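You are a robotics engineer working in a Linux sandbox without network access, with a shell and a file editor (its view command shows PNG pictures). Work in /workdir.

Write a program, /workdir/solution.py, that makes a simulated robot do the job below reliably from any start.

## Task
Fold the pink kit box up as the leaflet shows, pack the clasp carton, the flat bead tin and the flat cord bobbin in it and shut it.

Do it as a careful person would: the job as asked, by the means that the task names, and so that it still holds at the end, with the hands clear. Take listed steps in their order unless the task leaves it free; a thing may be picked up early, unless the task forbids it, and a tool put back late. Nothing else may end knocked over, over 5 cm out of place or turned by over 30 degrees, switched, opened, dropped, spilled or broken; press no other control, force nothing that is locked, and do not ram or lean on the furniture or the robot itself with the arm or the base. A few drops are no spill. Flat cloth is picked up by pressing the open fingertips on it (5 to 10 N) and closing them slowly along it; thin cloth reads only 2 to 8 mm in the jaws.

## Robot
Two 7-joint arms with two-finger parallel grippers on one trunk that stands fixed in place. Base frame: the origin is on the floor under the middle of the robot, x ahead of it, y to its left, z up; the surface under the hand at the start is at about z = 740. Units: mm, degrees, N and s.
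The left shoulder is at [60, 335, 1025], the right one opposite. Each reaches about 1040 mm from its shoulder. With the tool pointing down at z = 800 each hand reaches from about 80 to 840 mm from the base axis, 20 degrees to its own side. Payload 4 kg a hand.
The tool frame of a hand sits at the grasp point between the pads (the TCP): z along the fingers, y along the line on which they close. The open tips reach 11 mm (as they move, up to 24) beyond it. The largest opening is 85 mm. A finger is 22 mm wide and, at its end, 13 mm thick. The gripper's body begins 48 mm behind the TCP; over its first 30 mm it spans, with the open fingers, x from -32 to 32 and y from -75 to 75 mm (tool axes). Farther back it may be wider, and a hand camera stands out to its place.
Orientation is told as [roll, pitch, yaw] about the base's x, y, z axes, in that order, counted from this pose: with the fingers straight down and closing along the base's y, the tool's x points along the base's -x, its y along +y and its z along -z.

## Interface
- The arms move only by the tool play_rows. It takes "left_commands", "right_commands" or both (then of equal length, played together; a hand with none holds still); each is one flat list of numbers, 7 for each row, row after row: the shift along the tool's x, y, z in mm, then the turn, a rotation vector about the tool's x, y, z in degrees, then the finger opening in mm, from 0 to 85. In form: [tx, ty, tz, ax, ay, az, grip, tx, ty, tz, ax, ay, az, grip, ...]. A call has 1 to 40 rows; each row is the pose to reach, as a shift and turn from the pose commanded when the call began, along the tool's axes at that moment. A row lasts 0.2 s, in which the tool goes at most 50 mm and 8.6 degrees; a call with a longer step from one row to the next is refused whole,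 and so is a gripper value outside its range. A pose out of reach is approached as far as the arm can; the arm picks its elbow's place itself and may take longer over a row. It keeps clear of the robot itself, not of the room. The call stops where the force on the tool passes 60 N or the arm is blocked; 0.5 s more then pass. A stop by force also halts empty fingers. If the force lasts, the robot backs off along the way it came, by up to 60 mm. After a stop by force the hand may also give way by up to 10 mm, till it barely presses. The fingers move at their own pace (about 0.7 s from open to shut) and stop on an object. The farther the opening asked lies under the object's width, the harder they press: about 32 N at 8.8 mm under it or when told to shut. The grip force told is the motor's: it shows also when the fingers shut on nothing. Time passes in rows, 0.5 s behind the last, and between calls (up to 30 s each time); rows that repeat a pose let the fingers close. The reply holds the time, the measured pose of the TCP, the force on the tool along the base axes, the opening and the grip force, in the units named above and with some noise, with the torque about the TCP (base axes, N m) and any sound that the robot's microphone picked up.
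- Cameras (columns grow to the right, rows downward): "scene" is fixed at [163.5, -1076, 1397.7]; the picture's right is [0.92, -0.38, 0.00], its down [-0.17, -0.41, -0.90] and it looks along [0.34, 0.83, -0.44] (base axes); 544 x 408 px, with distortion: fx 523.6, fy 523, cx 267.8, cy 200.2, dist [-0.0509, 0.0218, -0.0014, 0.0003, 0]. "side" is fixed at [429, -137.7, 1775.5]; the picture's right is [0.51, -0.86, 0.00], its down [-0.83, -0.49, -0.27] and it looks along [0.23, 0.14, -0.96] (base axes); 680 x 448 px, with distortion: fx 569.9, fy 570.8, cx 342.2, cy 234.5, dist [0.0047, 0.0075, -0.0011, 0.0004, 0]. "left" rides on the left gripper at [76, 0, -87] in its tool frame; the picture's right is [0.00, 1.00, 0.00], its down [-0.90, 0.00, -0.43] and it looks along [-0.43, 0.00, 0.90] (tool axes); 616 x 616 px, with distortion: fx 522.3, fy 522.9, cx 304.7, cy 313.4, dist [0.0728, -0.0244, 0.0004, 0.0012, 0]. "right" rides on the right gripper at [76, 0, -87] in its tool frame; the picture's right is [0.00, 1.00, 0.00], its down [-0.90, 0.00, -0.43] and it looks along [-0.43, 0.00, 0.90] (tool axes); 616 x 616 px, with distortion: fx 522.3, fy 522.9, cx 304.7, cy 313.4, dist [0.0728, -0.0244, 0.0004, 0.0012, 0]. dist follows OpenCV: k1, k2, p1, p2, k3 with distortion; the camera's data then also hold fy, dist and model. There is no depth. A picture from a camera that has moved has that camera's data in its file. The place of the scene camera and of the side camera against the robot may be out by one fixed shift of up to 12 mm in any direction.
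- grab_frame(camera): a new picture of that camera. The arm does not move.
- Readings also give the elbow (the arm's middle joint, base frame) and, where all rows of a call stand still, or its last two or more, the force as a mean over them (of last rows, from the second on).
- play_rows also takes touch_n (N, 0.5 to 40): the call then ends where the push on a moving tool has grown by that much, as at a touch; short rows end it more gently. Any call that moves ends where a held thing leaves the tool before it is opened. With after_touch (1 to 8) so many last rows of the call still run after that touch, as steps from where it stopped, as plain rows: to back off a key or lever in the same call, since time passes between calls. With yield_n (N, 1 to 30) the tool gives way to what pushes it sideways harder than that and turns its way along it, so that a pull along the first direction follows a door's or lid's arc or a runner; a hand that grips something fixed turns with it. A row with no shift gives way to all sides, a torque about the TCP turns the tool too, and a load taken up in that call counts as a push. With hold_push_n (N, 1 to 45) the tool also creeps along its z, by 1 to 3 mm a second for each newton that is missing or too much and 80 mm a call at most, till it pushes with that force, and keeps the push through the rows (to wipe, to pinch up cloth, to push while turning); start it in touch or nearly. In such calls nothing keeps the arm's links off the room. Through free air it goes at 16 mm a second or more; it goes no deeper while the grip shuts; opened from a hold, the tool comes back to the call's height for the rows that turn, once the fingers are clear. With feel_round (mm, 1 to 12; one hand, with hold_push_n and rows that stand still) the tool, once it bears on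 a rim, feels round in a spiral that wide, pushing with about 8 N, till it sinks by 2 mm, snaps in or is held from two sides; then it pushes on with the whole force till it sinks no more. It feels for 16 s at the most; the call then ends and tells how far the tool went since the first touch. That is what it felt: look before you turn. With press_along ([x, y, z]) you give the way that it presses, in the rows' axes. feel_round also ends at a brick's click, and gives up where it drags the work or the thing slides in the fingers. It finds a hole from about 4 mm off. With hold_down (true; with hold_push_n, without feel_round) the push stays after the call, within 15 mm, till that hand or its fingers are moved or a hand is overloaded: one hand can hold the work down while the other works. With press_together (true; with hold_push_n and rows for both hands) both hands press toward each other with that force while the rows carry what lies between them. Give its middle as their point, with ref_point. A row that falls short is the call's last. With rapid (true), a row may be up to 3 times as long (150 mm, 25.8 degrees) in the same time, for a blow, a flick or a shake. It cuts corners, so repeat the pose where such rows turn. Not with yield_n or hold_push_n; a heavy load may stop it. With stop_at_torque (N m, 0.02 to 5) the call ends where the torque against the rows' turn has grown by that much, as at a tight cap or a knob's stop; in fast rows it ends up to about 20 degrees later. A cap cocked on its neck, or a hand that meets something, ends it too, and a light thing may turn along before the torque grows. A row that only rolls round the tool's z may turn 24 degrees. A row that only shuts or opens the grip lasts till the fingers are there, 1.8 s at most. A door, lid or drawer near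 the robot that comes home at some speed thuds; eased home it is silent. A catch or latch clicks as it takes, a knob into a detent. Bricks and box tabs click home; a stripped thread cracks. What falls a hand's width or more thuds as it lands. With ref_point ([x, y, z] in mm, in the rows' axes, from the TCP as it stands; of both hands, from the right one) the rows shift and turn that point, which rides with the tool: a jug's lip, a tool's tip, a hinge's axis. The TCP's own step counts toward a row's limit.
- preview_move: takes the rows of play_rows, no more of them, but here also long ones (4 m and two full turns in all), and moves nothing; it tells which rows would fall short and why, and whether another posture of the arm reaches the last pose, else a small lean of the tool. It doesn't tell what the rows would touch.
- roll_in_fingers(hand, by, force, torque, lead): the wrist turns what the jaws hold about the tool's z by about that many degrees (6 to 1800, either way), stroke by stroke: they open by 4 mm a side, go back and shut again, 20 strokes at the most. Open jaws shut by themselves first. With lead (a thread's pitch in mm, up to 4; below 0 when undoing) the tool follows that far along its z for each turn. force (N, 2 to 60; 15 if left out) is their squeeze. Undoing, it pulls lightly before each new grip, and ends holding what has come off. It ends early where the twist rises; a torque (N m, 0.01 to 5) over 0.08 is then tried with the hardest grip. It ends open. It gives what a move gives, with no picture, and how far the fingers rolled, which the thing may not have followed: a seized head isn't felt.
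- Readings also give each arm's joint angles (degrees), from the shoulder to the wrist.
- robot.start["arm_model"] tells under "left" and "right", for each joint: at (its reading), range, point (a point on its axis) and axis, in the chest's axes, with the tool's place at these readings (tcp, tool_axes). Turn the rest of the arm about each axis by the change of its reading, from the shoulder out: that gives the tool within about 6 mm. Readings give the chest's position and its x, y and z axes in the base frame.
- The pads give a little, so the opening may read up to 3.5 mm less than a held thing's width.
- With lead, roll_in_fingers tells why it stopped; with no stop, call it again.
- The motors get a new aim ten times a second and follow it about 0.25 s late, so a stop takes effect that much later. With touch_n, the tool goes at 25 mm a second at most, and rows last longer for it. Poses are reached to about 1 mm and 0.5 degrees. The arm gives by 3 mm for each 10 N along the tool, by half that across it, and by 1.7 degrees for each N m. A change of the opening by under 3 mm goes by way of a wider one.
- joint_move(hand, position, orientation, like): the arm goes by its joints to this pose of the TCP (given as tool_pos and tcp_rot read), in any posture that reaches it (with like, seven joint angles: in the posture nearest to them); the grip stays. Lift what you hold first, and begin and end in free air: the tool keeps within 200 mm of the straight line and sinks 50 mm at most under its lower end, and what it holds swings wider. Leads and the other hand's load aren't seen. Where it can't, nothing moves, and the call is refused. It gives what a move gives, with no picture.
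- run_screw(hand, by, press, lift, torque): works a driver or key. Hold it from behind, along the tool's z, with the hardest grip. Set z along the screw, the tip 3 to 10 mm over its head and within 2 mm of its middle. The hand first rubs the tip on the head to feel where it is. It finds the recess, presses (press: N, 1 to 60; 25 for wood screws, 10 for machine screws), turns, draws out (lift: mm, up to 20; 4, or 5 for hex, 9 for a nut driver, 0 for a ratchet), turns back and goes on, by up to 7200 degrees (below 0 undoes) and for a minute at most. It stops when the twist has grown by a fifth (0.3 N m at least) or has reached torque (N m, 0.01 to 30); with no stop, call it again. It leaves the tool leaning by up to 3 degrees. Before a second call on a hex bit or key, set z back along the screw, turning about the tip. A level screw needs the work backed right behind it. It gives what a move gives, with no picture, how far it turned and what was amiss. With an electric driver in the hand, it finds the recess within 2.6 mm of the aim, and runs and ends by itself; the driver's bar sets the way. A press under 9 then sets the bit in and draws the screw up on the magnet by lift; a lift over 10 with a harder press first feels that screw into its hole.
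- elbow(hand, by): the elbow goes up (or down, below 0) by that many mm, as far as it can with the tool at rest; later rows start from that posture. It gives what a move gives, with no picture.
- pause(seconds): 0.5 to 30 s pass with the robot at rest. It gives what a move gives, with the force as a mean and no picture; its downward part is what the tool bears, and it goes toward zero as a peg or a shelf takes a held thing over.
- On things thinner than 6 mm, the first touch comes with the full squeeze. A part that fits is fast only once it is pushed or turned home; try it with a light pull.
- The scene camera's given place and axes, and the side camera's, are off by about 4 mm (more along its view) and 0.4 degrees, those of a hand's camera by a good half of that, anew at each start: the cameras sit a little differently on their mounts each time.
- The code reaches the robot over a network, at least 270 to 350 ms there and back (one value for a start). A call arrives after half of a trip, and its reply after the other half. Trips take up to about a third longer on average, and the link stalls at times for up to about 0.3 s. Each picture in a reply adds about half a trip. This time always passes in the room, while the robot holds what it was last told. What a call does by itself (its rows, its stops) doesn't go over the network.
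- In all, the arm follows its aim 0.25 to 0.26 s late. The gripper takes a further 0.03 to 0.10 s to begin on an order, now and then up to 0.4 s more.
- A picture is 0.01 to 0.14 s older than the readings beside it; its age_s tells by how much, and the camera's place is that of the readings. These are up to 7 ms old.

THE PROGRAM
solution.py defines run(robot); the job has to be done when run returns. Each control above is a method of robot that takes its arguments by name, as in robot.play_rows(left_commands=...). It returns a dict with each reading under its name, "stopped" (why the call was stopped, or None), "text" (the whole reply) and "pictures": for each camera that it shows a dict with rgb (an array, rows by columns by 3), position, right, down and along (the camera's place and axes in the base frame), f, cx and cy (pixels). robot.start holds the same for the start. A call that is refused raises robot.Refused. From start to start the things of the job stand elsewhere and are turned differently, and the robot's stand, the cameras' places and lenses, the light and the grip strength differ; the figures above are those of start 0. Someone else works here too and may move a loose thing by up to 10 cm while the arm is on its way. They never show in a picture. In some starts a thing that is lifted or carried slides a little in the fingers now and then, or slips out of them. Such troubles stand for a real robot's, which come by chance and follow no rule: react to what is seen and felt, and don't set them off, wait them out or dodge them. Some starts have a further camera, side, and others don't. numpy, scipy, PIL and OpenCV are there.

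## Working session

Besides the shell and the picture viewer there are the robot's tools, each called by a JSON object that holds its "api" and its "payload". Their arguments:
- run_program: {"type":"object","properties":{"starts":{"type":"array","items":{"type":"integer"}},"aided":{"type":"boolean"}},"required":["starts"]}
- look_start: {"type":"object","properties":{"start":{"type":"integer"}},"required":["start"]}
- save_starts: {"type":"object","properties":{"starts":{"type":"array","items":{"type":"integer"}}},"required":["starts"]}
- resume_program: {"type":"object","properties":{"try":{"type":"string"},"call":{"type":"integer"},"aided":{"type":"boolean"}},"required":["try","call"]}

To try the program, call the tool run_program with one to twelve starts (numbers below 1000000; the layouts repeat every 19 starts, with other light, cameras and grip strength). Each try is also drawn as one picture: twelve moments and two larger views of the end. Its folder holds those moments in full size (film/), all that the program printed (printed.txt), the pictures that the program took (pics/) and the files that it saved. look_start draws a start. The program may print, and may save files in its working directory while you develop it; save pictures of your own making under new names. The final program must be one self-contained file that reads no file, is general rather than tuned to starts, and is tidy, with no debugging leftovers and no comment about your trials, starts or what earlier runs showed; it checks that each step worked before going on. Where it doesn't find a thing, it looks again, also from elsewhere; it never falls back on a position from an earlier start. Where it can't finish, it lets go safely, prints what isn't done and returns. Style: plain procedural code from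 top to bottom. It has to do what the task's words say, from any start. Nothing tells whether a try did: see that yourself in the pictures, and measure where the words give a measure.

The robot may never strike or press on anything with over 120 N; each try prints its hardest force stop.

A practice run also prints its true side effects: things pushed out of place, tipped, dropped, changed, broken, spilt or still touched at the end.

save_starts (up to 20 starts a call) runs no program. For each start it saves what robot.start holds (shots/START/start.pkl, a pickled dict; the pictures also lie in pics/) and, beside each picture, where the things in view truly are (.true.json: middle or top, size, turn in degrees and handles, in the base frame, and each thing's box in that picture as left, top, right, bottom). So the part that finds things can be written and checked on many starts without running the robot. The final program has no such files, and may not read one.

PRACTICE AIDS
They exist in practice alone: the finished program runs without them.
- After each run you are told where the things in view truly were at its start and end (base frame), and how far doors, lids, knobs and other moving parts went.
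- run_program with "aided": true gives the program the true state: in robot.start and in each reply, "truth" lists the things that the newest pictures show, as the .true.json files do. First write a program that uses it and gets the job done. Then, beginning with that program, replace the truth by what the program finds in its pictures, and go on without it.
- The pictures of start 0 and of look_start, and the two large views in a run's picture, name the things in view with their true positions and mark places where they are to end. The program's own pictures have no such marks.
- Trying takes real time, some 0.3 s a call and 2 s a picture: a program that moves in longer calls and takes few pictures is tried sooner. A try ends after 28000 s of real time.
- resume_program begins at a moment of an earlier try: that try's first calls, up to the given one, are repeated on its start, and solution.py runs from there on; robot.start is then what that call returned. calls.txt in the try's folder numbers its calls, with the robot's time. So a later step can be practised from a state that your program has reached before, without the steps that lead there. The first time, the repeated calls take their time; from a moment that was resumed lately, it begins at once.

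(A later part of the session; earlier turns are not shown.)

View /workdir/pics/m.png

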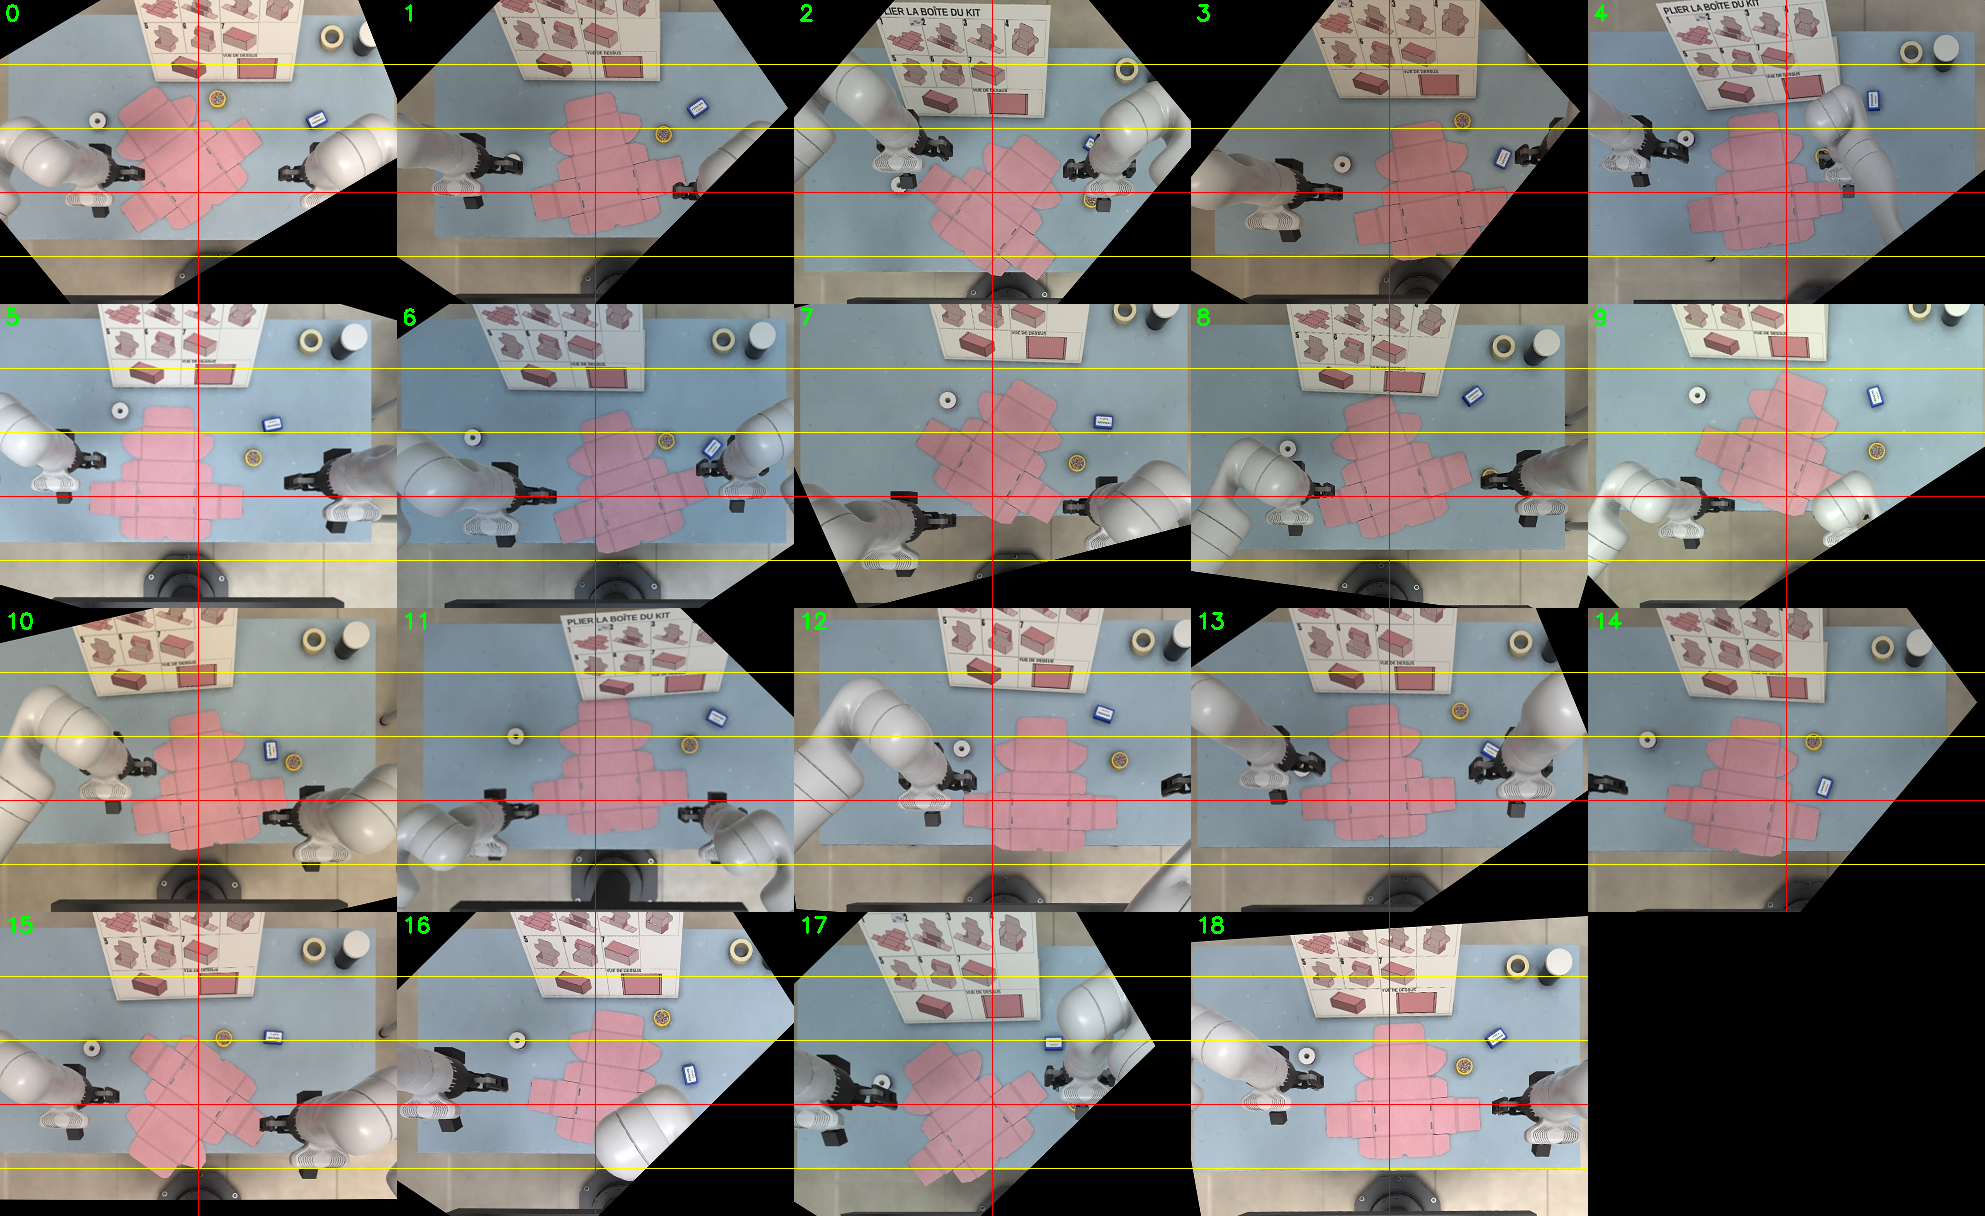

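```bash
cd /workdir
grep -v "    hold" runs/031_start18/log.txt | cut -c1-170 | head -70
```

```text
S held #7 t222 | l [-3.6 -7.8  1.8] F[ 3 -2 22] g62.6 | r [254.2  -2.7   4.1] F[0 0 0] | bw=84 fw=84 lbe=90 lfe=92 rbe=90 rfe=92 box [0 0 1] 0 t0
  tip #8 t224 | r [252.  -2.   0.] F[ 0 -2  5] |  box [0 0 1] 0 t0
  push #9 t226 | r [247.   -1.    0.1] F[10  2  1] |  box [0 0 1] 0 t0
lift1 #10 t230 | r [221.7  -1.   46.7] F[3 0 2] | riw=39 rwt=14 box [0 0 1] 0 t0
S down #11 t232 | r [252.4  -6.4   5.8] F[-1  0  0] | riw=16 rwt=1 box [0 0 1] 0 t0
S 30 #12 t235 | r [209.5  -5.2  51.5] F[1 0 0] | riw=32 row=12 rwt=10 box [0 0 1] 0 t0
S 60 #13 t238 | r [159.9  -5.8  87.2] F[2 0 0] | row=45 box [0 0 1] 0 t0
S 94 #14 t244 | r [100.1  -5.4  72. ] F[ 7 -7 31] | rbe=111 rfe=110 riw=17 row=92 rwt=2 box [0 0 1] 0 t0
S done #18 t250 | l [ -0.9  -7.  152.1] F[0 0 0] g59.6 | r [260.4 -10.3  69.9] F[ 1 -1  1] | rbe=90 rfe=92 rwt=-1 box [0 0 1] 0 t0
S held #24 t271 | l [255.1   0.    4.9] F[0 1 0] | r [-0.  -7.8  1.9] F[ 3 -1 24] g62.7 | row=48 box [0 0 1] 0 t0
  tip #25 t272 | l [252.4  -0.5  -0.2] F[1 0 5] |  box [0 0 1] 0 t0
  push #26 t274 | l [247.2  -0.2  -0.1] F[8 0 1] |  box [0 0 1] 0 t0
lift1 #27 t278 | l [226.6  -0.2  48.4] F[ 9 -1  8] | liw=36 lwt=11 box [0 0 1] 0 t0
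S down #28 t280 | l [252.9  -5.    7.7] F[-1  0  0] | liw=14 lwt=1 box [0 0 1] 0 t0
S 30 #29 t284 | l [212.4  -5.   52.4] F[ 1  0 -1] | liw=29 low=13 lwt=10 box [0 0 1] 0 t0
S 60 #30 t287 | l [161.7  -5.1  87.4] F[2 0 1] | low=45 box [0 0 1] 0 t0
S 94 #31 t292 | l [100.2  -4.8  71.9] F[ 7 -6 26] | lbe=116 lfe=114 liw=15 low=93 lwt=2 box [0 0 1] 0 t0
S done #35 t298 | l [260.9  -8.3  69.6] F[0 0 0] | r [ -0.6  -8.3 150.9] F[0 1 0] g60.1 | lbe=90 lfe=92 lwt=-1 box [0 0 1] 0 t0
R start #38 t309 | l [247.8  -4.   82.5] F[0 1 0] g60.7 | r [247.1  -5.2  81.5] F[0 0 0] g60.6 | low=48 box [0 0 1] 0 t0
R up #39 t313 | l [131.1  -3.4 108.3] F[0 0 0] g60.7 | r [131.3  -5.3 108.3] F[0 0 0] g60.6 | liw=18 low=83 lwt=3 riw=19 row=82 rwt=3 box [ 0 -1  2] 0 t0
R flat #40 t316 | l [74.9 -3.1 67.4] F[0 0 2] g60.7 | r [73.8 -4.4 67.8] F[0 0 1] g60.7 | liw=41 low=90 lwt=50 riw=43 row=90 rwt=48 box [0 0 1] 0 t0
R 40 #41 t318 | l [74.  -3.7 40.6] F[-1  0  2] g46.4 | r [71.6 -5.  40.2] F[-1  0  1] g45.8 | lfe=89 low=88 lwt=88 rwt=87 box [0 0 1] 0 t0
R 70 #42 t321 | l [82.9 -4.  27.1] F[0 1 2] g24.5 | r [82.  -5.2 27.7] F[0 1 1] g26.0 | liw=71 rfe=91 riw=70 rwt=89 box [0 0 1] 0 t0
R 90 #43 t323 | l [87.4 -3.6 27. ] F[-5 -1  6] g15.4 | r [87.  -4.8 26.7] F[-6 -1  6] g16.4 | liw=99 lwt=74 riw=94 rwt=77 box [0 0 1] 0 t0
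R pinch #44 t326 | l [89.6 -3.4 27.2] F[-2  0  5] g9.1 | r [90.8 -4.4 26.9] F[-1 -1  8] g9.2 | liw=112 low=90 lwt=68 riw=110 rwt=70 box [1 1 1] 0 t0
R out #45 t330 | l [201.8 -38.  151. ] F[0 0 0] g35.4 | r [198.6 -40.4 149.5] F[0 0 0] g35.3 | lbe=87 liw=62 low=52 lwt=49 rfe=89 riw=62 row=52 rwt=47 box [ -47 -110   55
R done #46 t330 | l [163.5  50.2 151. ] F[1 0 0] g35.4 | r [233.3 103.5 149.5] F[0 0 0] g35.3 |  box [ 0  0 55] 0 t82
```

```bash
cd /workdir && ls dev runs | tr '\n' ' ' && for r in runs/02[0-9]_start18 runs/030_start18; do n=$(grep -c "F held\|^held" $r/log.txt); [ "$n" -gt 0 ] && echo $r $n; done
```

```text
runs/024_start18 1
runs/025_start18 1
runs/026_start18 1
runs/027_start18 2
runs/028_start18 1
runs/030_start18 2
```

```bash
cd /workdir && grep -v "    hold" runs/030_start18/log.txt | cut -c1-190 | head -48; grep "    hold" runs/041_start18/log.txt | tr '\n' ' '
```

```text
F held #7 t14 | l [  42.6 -139.5    2.9] F[ 0 -1  0] | r [11.2 38.7  2.3] F[ 1  2 30] g85.6 |  box [0 0 1] 0 t0
  tip #8 t16 | l [  42.7 -139.4    0. ] F[1 0 6] |  box [0 0 1] 0 t0
  push #9 t18 | l [  41.7 -134.5    0. ] F[  3 -15   7] |  box [0 0 1] 0 t0
lift1 #10 t22 | l [  44.4 -120.5   38.6] F[  2 -16   5] | r [11.5 40.3  2.1] F[ 0  5 29] g85.6 | fw=34 box [-1  1  1] -1 t0
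F down #11 t23 | l [  42.5 -141.9    1.6] F[0 1 0] | r [11.2 38.9  2.1] F[ 1  5 29] g85.6 | fw=12 box [-1  0  1] -1 t0
F 45 #12 t27 | l [  42.4 -116.9   32.6] F[ 2 -9  3] | r [11.2 38.9  2.1] F[ 1  6 29] g85.6 | fw=41 box [-1  0  1] -1 t0
F pressed #13 t36 | l [ 50.3 -17.7  35.3] F[ 2 -6  9] | r [11.5 38.8  2. ] F[ 2  4 29] g86.2 | fw=148 lfe=-29 rfe=-29 box [-1  0  1] -1 t0
F done #16 t41 | l [ 149.8 -128.8  120.5] F[0 0 0] | r [13.5 38.2 97.4] F[1 0 1] g85.1 | fw=84 lfe=-12 rfe=-12 box [0 0 2] 0 t0
held #20 t52 | l [106.2 231.9   8.1] F[0 0 0] | r [  1.1 -10.8   4.4] F[ 1 -4 26] g85.5 |  box [0 0 1] 0 t0
  tip #21 t54 | l [106.1 231.5  -0.1] F[ 0 -1  0] |  box [0 0 1] 0 t0
  push #22 t55 | l [108.6 223.4   1. ] F[0 8 0] |  box [0 0 1] 0 t0
lift1 #23 t61 | l [107.9 175.6 113.5] F[1 5 3] | r [  0.7 -11.3   4.4] F[ 2 -3 26] g85.5 | bw=36 lid=13 llw=8 box [-1  0  1] 0 t0
under #24 t67 | l [ 70.5 249.9  11.1] F[0 1 0] | bw=11 lid=-0 llw=1 box [-1  0  1] 0 t0
100 #25 t72 | l [ 65.6  29.3 194.6] F[-1  1  0] | bw=96 lid=8 box [-1  0  1] 0 t0
flap #33 t93 | l [ 63.9 235.2  70.8] F[0 0 0] | r [171.1  -0.6   4.4] F[ 0 -2 28] g84.5 | lid=1 box [0 0 2] 0 t0
pressed #35 t105 | l [ 0.8 13.6 34. ] F[ 3  2 10] | r [171.1  -0.7   4.4] F[ 0 -2 29] g84.5 | bw=146 lbe=-23 rbe=-23 box [0 0 1] 0 t0
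B done #37 t111 | l [220.   60.1 198.6] F[ 0 -1  0] | r [171.1  -0.6   4.4] F[ 0 -1 28] g84.5 | bw=84 lbe=-8 rbe=-8 box [0 0 2] 0 t0
ear 1 #40 t119 | l [108.6 -51.2  16.2] F[ 1 -1  0] g45.0 | fw=90 lfe=70 box [0 0 2] 0 t0
ear 3 #41 t123 | l [ 65.5 -44.6  37.7] F[1 0 0] g26.1 | fw=88 lfe=138 box [1 0 2] 0 t0
ear 4 #42 t128 | l [ 61.4 -52.5  38.4] F[ 0 -1  1] g13.5 | lfe=161 box [1 0 2] 0 t0
ear done #43 t130 | l [189.8 -59.8  60.3] F[0 0 0] g45.4 | lfe=90 box [0 0 2] 0 t0
ear 1 #46 t137 | l [111.  52.  16.] F[1 1 0] g45.4 | lbe=66 box [0 0 2] 0 t0
ear 3 #47 t142 | l [66.7 46.3 39.2] F[1 0 0] g26.1 | lbe=138 box [0 0 2] 0 t0
ear 4 #48 t146 | l [61.7 52.9 39.8] F[0 1 1] g13.2 | lbe=161 box [0 0 2] 0 t0
ear done #49 t149 | l [191.   60.5  60.1] F[ 0  0 -2] g45.3 | lbe=90 box [0 0 2] 0 t0
ear 1 #60 t173 | r [110.7 -53.2  16.7] F[ 0 -1  0] g44.9 | fw=91 rfe=66 box [0 1 2] 0 t0
ear 3 #61 t177 | r [ 66.9 -47.2  38.3] F[0 0 0] g26.5 | fw=84 rfe=138 box [0 1 2] 0 t0
ear 4 #62 t181 | r [ 62.  -53.7  39.2] F[1 0 0] g12.9 | rfe=162 box [0 1 2] 0 t0
ear done #63 t184 | r [188.8 -59.9  60.5] F[0 0 0] g45.2 | rfe=91 box [0 1 2] 0 t0
ear 1 #66 t190 | r [110.   49.7  15.3] F[1 1 1] g45.2 | rbe=69 box [0 0 2] 0 t0
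ear 3 #67 t194 | r [66.8 45.9 39.3] F[1 0 1] g26.9 | rbe=137 box [0 0 2] 0 t0
ear 4 #68 t198 | r [61.7 51.6 39. ] F[1 0 0] g13.7 | bw=86 rbe=161 box [0 0 2] 0 t0
ear done #69 t202 | r [191.2  59.8  60.5] F[0 1 0] g44.6 | rbe=90 box [ 0 -1  2] 0 t0
ears done #74 t213 | l [221.9 -40.1 148.5] F[0 0 0] g59.7 | r [251.6 -38.9 151.4] F[0 0 0] |  box [0 0 1] 0 t0
S held #81 t224 | l [-0.4 -7.4  1.8] F[ 4 -2 32] g63.9 | r [251.6  -0.2   5.7] F[0 1 1] | bw=84 lid=-1 box [0 0 1] 0 t0
  tip #82 t227 | r [252.   -0.1   0.1] F[-1 -1  2] |  box [0 0 1] 0 t0
  push #83 t229 | r [239.4   2.    2.3] F[ 5 -2  8] |  box [0 0 1] 0 t0
lift1 #84 t233 | l [-0.3 -7.3  1.8] F[ 6 -2 33] g63.0 | r [216.2   0.4  44.7] F[0 1 0] |  box [0 0 1] 0 t0
  tip #86 t237 | r [250.8   0.4  -0.1] F[ 1 -1  6] |  box [0 1 1] 0 t0
  push #87 t238 | r [239.3   2.    2. ] F[5 0 8] |  box [0 1 1] 0 t0
lift1 #88 t242 | l [-0.5 -7.2  1.8] F[ 6 -1 32] g63.0 | r [216.2   0.8  44.5] F[0 0 0] |  box [0 1 1] 0 t0
  tip #90 t246 | r [251.7   2.1   0. ] F[ 1 -1  9] |  box [0 1 1] 0 t0
  push #91 t248 | r [240.    3.    1.7] F[ 7 -1 12] |  box [0 1 1] 0 t0
lift1 #92 t252 | l [-0.7 -7.2  1.8] F[ 6 -1 31] g63.0 | r [215.2   0.7  43.9] F[0 0 0] |  box [1 1 1] 0 t0
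    hold [ 1.1  2.2 12.8]     hold [ 0.4 -0.8 18.2]     hold [ 1.6 -1.6 21.6]     hold [ 2.6 -0.8 22.2]     hold [ 1.3  1.8 14.4]     hold [ 2.  -1.2 20.8]     hold [ 1.  -0.6 23.6]     hold [ 0.3  0.4 14. ]     hold [ 0.2 -1.6 19.6]     hold [ 0.5 -1.6 22.8] 
```

```bash
cd /workdir && ls && cat b.sh l.sh && wc -l dev/*.py
```

```text
b.sh
dev
l.sh
pics
runs
shots
solution.py
start0
sum.py
cd /workdir; cat dev/core.py dev/dbg.py dev/steps.py dev/$1.py > solution.py; python3 -O dev/mock.py ${2:-18} 2>&1 | tail -12; date
cd /workdir; date; n=$(ls runs|tail -1|cut -c1-3); for d in runs/${n}_*; do echo $d; cat $d/log.txt | grep -v "${1:-zzzz}"; done
  161 dev/core.py
   34 dev/dbg.py
   14 dev/e1.py
   19 dev/e2.py
   19 dev/e3.py
   21 dev/e4.py
   13 dev/e5.py
   18 dev/e6.py
   17 dev/e7.py
   30 dev/e8.py
   20 dev/e9.py
   41 dev/kin.py
  100 dev/lib.py
   14 dev/maps.py
   32 dev/mock.py
   14 dev/mont.py
   12 dev/rect.py
  304 dev/steps.py
  304 dev/steps_041.py
 1187 total
```

```bash
cd /workdir && cat dev/core.py dev/dbg.py
```

```text
import re

import numpy as np
import cv2
from scipy.spatial.transform import Rotation

HANDS = ('left', 'right')
OTHER = {'left': 'right', 'right': 'left'}
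SIDE = {'left': -1, 'right': 1}
DOWN = np.diag([-1.0, 1.0, -1.0])
S = {}


def sin(a):
    return np.sin(np.radians(a))


def cos(a):
    return np.cos(np.radians(a))


def turn(vector):
    return Rotation.from_rotvec(np.asarray(vector, float), degrees=True).as_matrix()


def tip_length(grip):
    return float(np.interp(grip, [0, 15, 30, 45, 60, 72, 85], [23.9, 24.2, 23.7, 22.1, 19.4, 16.2, 11.1]))


def P(u, v, w, lean_u=0, lean_v=0, cam=270, grip=0, rows=1):
    return [u, v, w, lean_u, lean_v, cam, grip, rows]


def to_base(hand, q):
    s = SIDE[hand]
    axes = S['axes'] @ turn([-q[4], s * q[3], 0]) @ turn([0, 0, 270 + s * (q[5] - 90)]) @ DOWN
    return S['origin'] + S['axes'] @ [s * q[0], q[1], q[2]] - axes[:, 2] * tip_length(q[6]), axes


def from_base(hand, place, axes, grip, cam_near):
    s = SIDE[hand]
    local = S['axes'].T @ axes
    up = -local[:, 2]
    flat = np.hypot(up[0], up[1])
    lean = up[:2] / max(flat, 1e-9) * np.degrees(np.arctan2(flat, up[2]))
    x = turn([lean[1], -lean[0], 0]) @ local[:, 0]
    cam = np.degrees(np.arctan2(x[1], s * x[0]))
    tip = S['axes'].T @ (place + axes[:, 2] * tip_length(grip) - S['origin'])
    return np.array([s * tip[0], tip[1], tip[2], s * lean[0], lean[1], cam_near + (cam - cam_near + 180) % 360 - 180, grip])


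def measured(hand):
    r = S['reply']
    return np.array(r[hand + '_tool_pos'], float), Rotation.from_euler('xyz', r[hand + '_tcp_rot'], degrees=True).as_matrix() @ DOWN


def where(hand):
    return from_base(hand, *measured(hand), S['reply'][hand + '_grip_width'], S['pose', hand][5])


def force(hand):
    return S['axes'].T @ S['reply'][hand + '_ft_force'] * [SIDE[hand], 1, 1]


def set_frame(centre, yaw):
    S['axes'] = turn([0, 0, yaw])
    S['origin'] = np.array([centre[0], centre[1], S['table']])
    S['yaw'] = yaw
    for hand in HANDS:
        q = S['pose', hand]
        S['pose', hand] = from_base(hand, *S['aim', hand], q[6], q[5])


def begin(robot):
    S.update(robot=robot, reply=robot.start, table=740.0)
    for hand in HANDS:
        S['aim', hand] = measured(hand)
        wrist = robot.start[hand + '_joint angles'][6]
        S['pose', hand] = np.array([0, 0, 0, 0, 0, 135 + wrist, np.clip(robot.start[hand + '_grip_width'], 0, 85)], float)
    set_frame([500, 0], -90)


def expand(hand, path, step, angle):
    q = S['pose', hand]
    out = []
    for point in path:
        if np.isscalar(point):
            out += [q] * point
            continue
        goal = np.array(point[:7], float)
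        n = int(point[7]) if len(point) > 7 else 1
        while True:
            part = [q + (goal - q) * i / n for i in range(n + 1)]
            poses = [to_base(hand, x) for x in part]
            far = max(np.linalg.norm(a[0] - b[0]) / step for a, b in zip(poses, poses[1:]))
            wide = max(np.degrees(np.arccos(np.clip((np.sum(a[1] * b[1]) - 1) / 2, -1, 1))) / angle for a, b in zip(poses, poses[1:]))
            if max(far, wide) <= 1:
                break
            n = max(n + 1, int(n * max(far, wide)))
        grip = q[6]
        for x in part[1:]:
            if abs(x[6] - grip) >= 3.5 and abs(x[6] - goal[6]) >= 3.5 or x is part[-1]:
                grip = x[6]
            x[6] = grip
        out += part[1:]
        q = goal
    return out


def move(paths, step=45, angle=8.4, **options):
    rows = {hand: expand(hand, path, step, angle) for hand, path in paths.items()}
    count = max(len(x) for x in rows.values())
    for hand in rows:
        rows[hand] += [rows[hand][-1]] * (count - len(rows[hand]))
    first = 0
    while first < count:
        commands = {}
        for hand in rows:
            place0, axes0 = S['aim', hand]
            flat = []
            for q in rows[hand][first:first + 40]:
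                place, axes = to_base(hand, q)
                flat += [*(axes0.T @ (place - place0)), *Rotation.from_matrix(axes0.T @ axes).as_rotvec(degrees=True), q[6]]
            commands[hand + '_commands'] = [round(float(x), 3) for x in flat]
        r = S['reply'] = S['robot'].play_rows(**commands, **options)
        note(r)
        S['clicks'] = S.get('clicks', 0) + r['text'].count('click')
        short = bool(r['stopped']) or 'out of reach' in r['text']
        last = min(first + 40, count) - 1
        row = re.search(r'stopped in row (\d+)', r['text'])
        if row:
            last = min(last, first + int(row.group(1)) - 1)
        for hand in rows:
            q = S['pose', hand] = rows[hand][last]
            S['aim', hand] = to_base(hand, q)
            if short or 'hold_push_n' in options:
                S['aim', hand] = measured(hand)
                S['pose', hand] = from_base(hand, *measured(hand), q[6], q[5])
        for hand in HANDS:
            if short and hand not in rows:
                S['aim', hand] = measured(hand)
                if hand == S.get('holder'):
                    move({hand: [2]})
        if short and 'left the tool' in r['text'] and not S.get('carrying'):
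            rest = {hand: [list(q) for q in rows[hand][last:]] for hand in rows}
            return move(rest, step, angle, **options)
        if short:
            return False
        first += 40
    return True


def hold_down(hand, newton=25):
    down = S['aim', hand][1].T @ [0, 0, -1]
    move({hand: [7]}, hold_push_n=newton, hold_down=True, press_along=[float(x) for x in down])


def raised(hand, height):
    q = S['pose', hand].copy()
    q[2] += height
    return list(q)

np.set_printoptions(precision=1, suppress=True, linewidth=200)
_LOG = open('log.txt', 'w')
T = {'truth': {}, 'now': [], 'calls': 0}
def print(*a):
    _LOG.write(' '.join(str(x) for x in a) + '\n'); _LOG.flush()
def note(r):
    T['calls'] += 1
    if r.get('truth'):
        for x in r['truth']: T['truth'][x['name']] = x
        T['now'] = r['truth']
    for l in r.get('text', '').split('\n'):
        if any(k in l for k in ('reach', 'leant', 'sound', 'heard', 'click', 'clear', 'stopped')) and 'as much as was asked' not in l: print('    !!', 'left tool' if 'left the tool' in l else l[:200])
    return r
def grab(c): return note(S['robot'].grab_frame(camera=c))['pictures'][c]
def true_frame():
    b = T['truth']['pink kit box']; set_frame(b['centre'], b['yaw'])
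def ang(n): return T['truth'].get('pink kit box ' + n, {'now': 999})['now']
def inv(p): return S['axes'].T @ (np.asarray(p, float) - S['origin'])
def angles():
    ab = lambda n: ''.join(w[0] for w in n[13:].split()) if n[13:] != 'lid' else 'lid'
    cur = {ab(x['name']): x['now'] for x in T['now'] if 'now' in x}
    old = T.setdefault('shown', {})
    s = ' '.join(f"{k}={v:.0f}" for k, v in sorted(cur.items()) if abs(v - old.get(k, 0)) > 1.5)
    old.update({k: v for k, v in cur.items() if abs(v - old.get(k, 0)) > 1.5})
    b = [x for x in T['now'] if x['name'] == 'pink kit box']
    return s + (f" box {inv(b[0]['centre']).round().astype(int)} {b[0]['yaw']-S['yaw']:.0f} t{b[0]['tilt']}" if b else '')
def st(tag='', *hands):
    r = S['reply']
    print(tag, f"#{T['calls']} t{r['time']:.0f}", *[f"| {h[0]} {where(h)[:3]} F{force(h).round().astype(int)}" + (f" g{r[h+'_grip_width']}" if r[h+'_grip_width']>0.5 else '') for h in hands or HANDS], '|', angles())
def joints(): print('   J', *[f"{h[0]} {np.array(S['reply'][h+'_joint angles']).round().astype(int)} el {np.array(S['reply'][h+'_elbow']).round().astype(int)}" for h in HANDS])
def dbegin(robot, **grips):
    begin(robot); note(robot.start); T['calls'] = 0; grab('side'); true_frame()
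    for h, g in grips.items(): S['pose', h][6] = g
```

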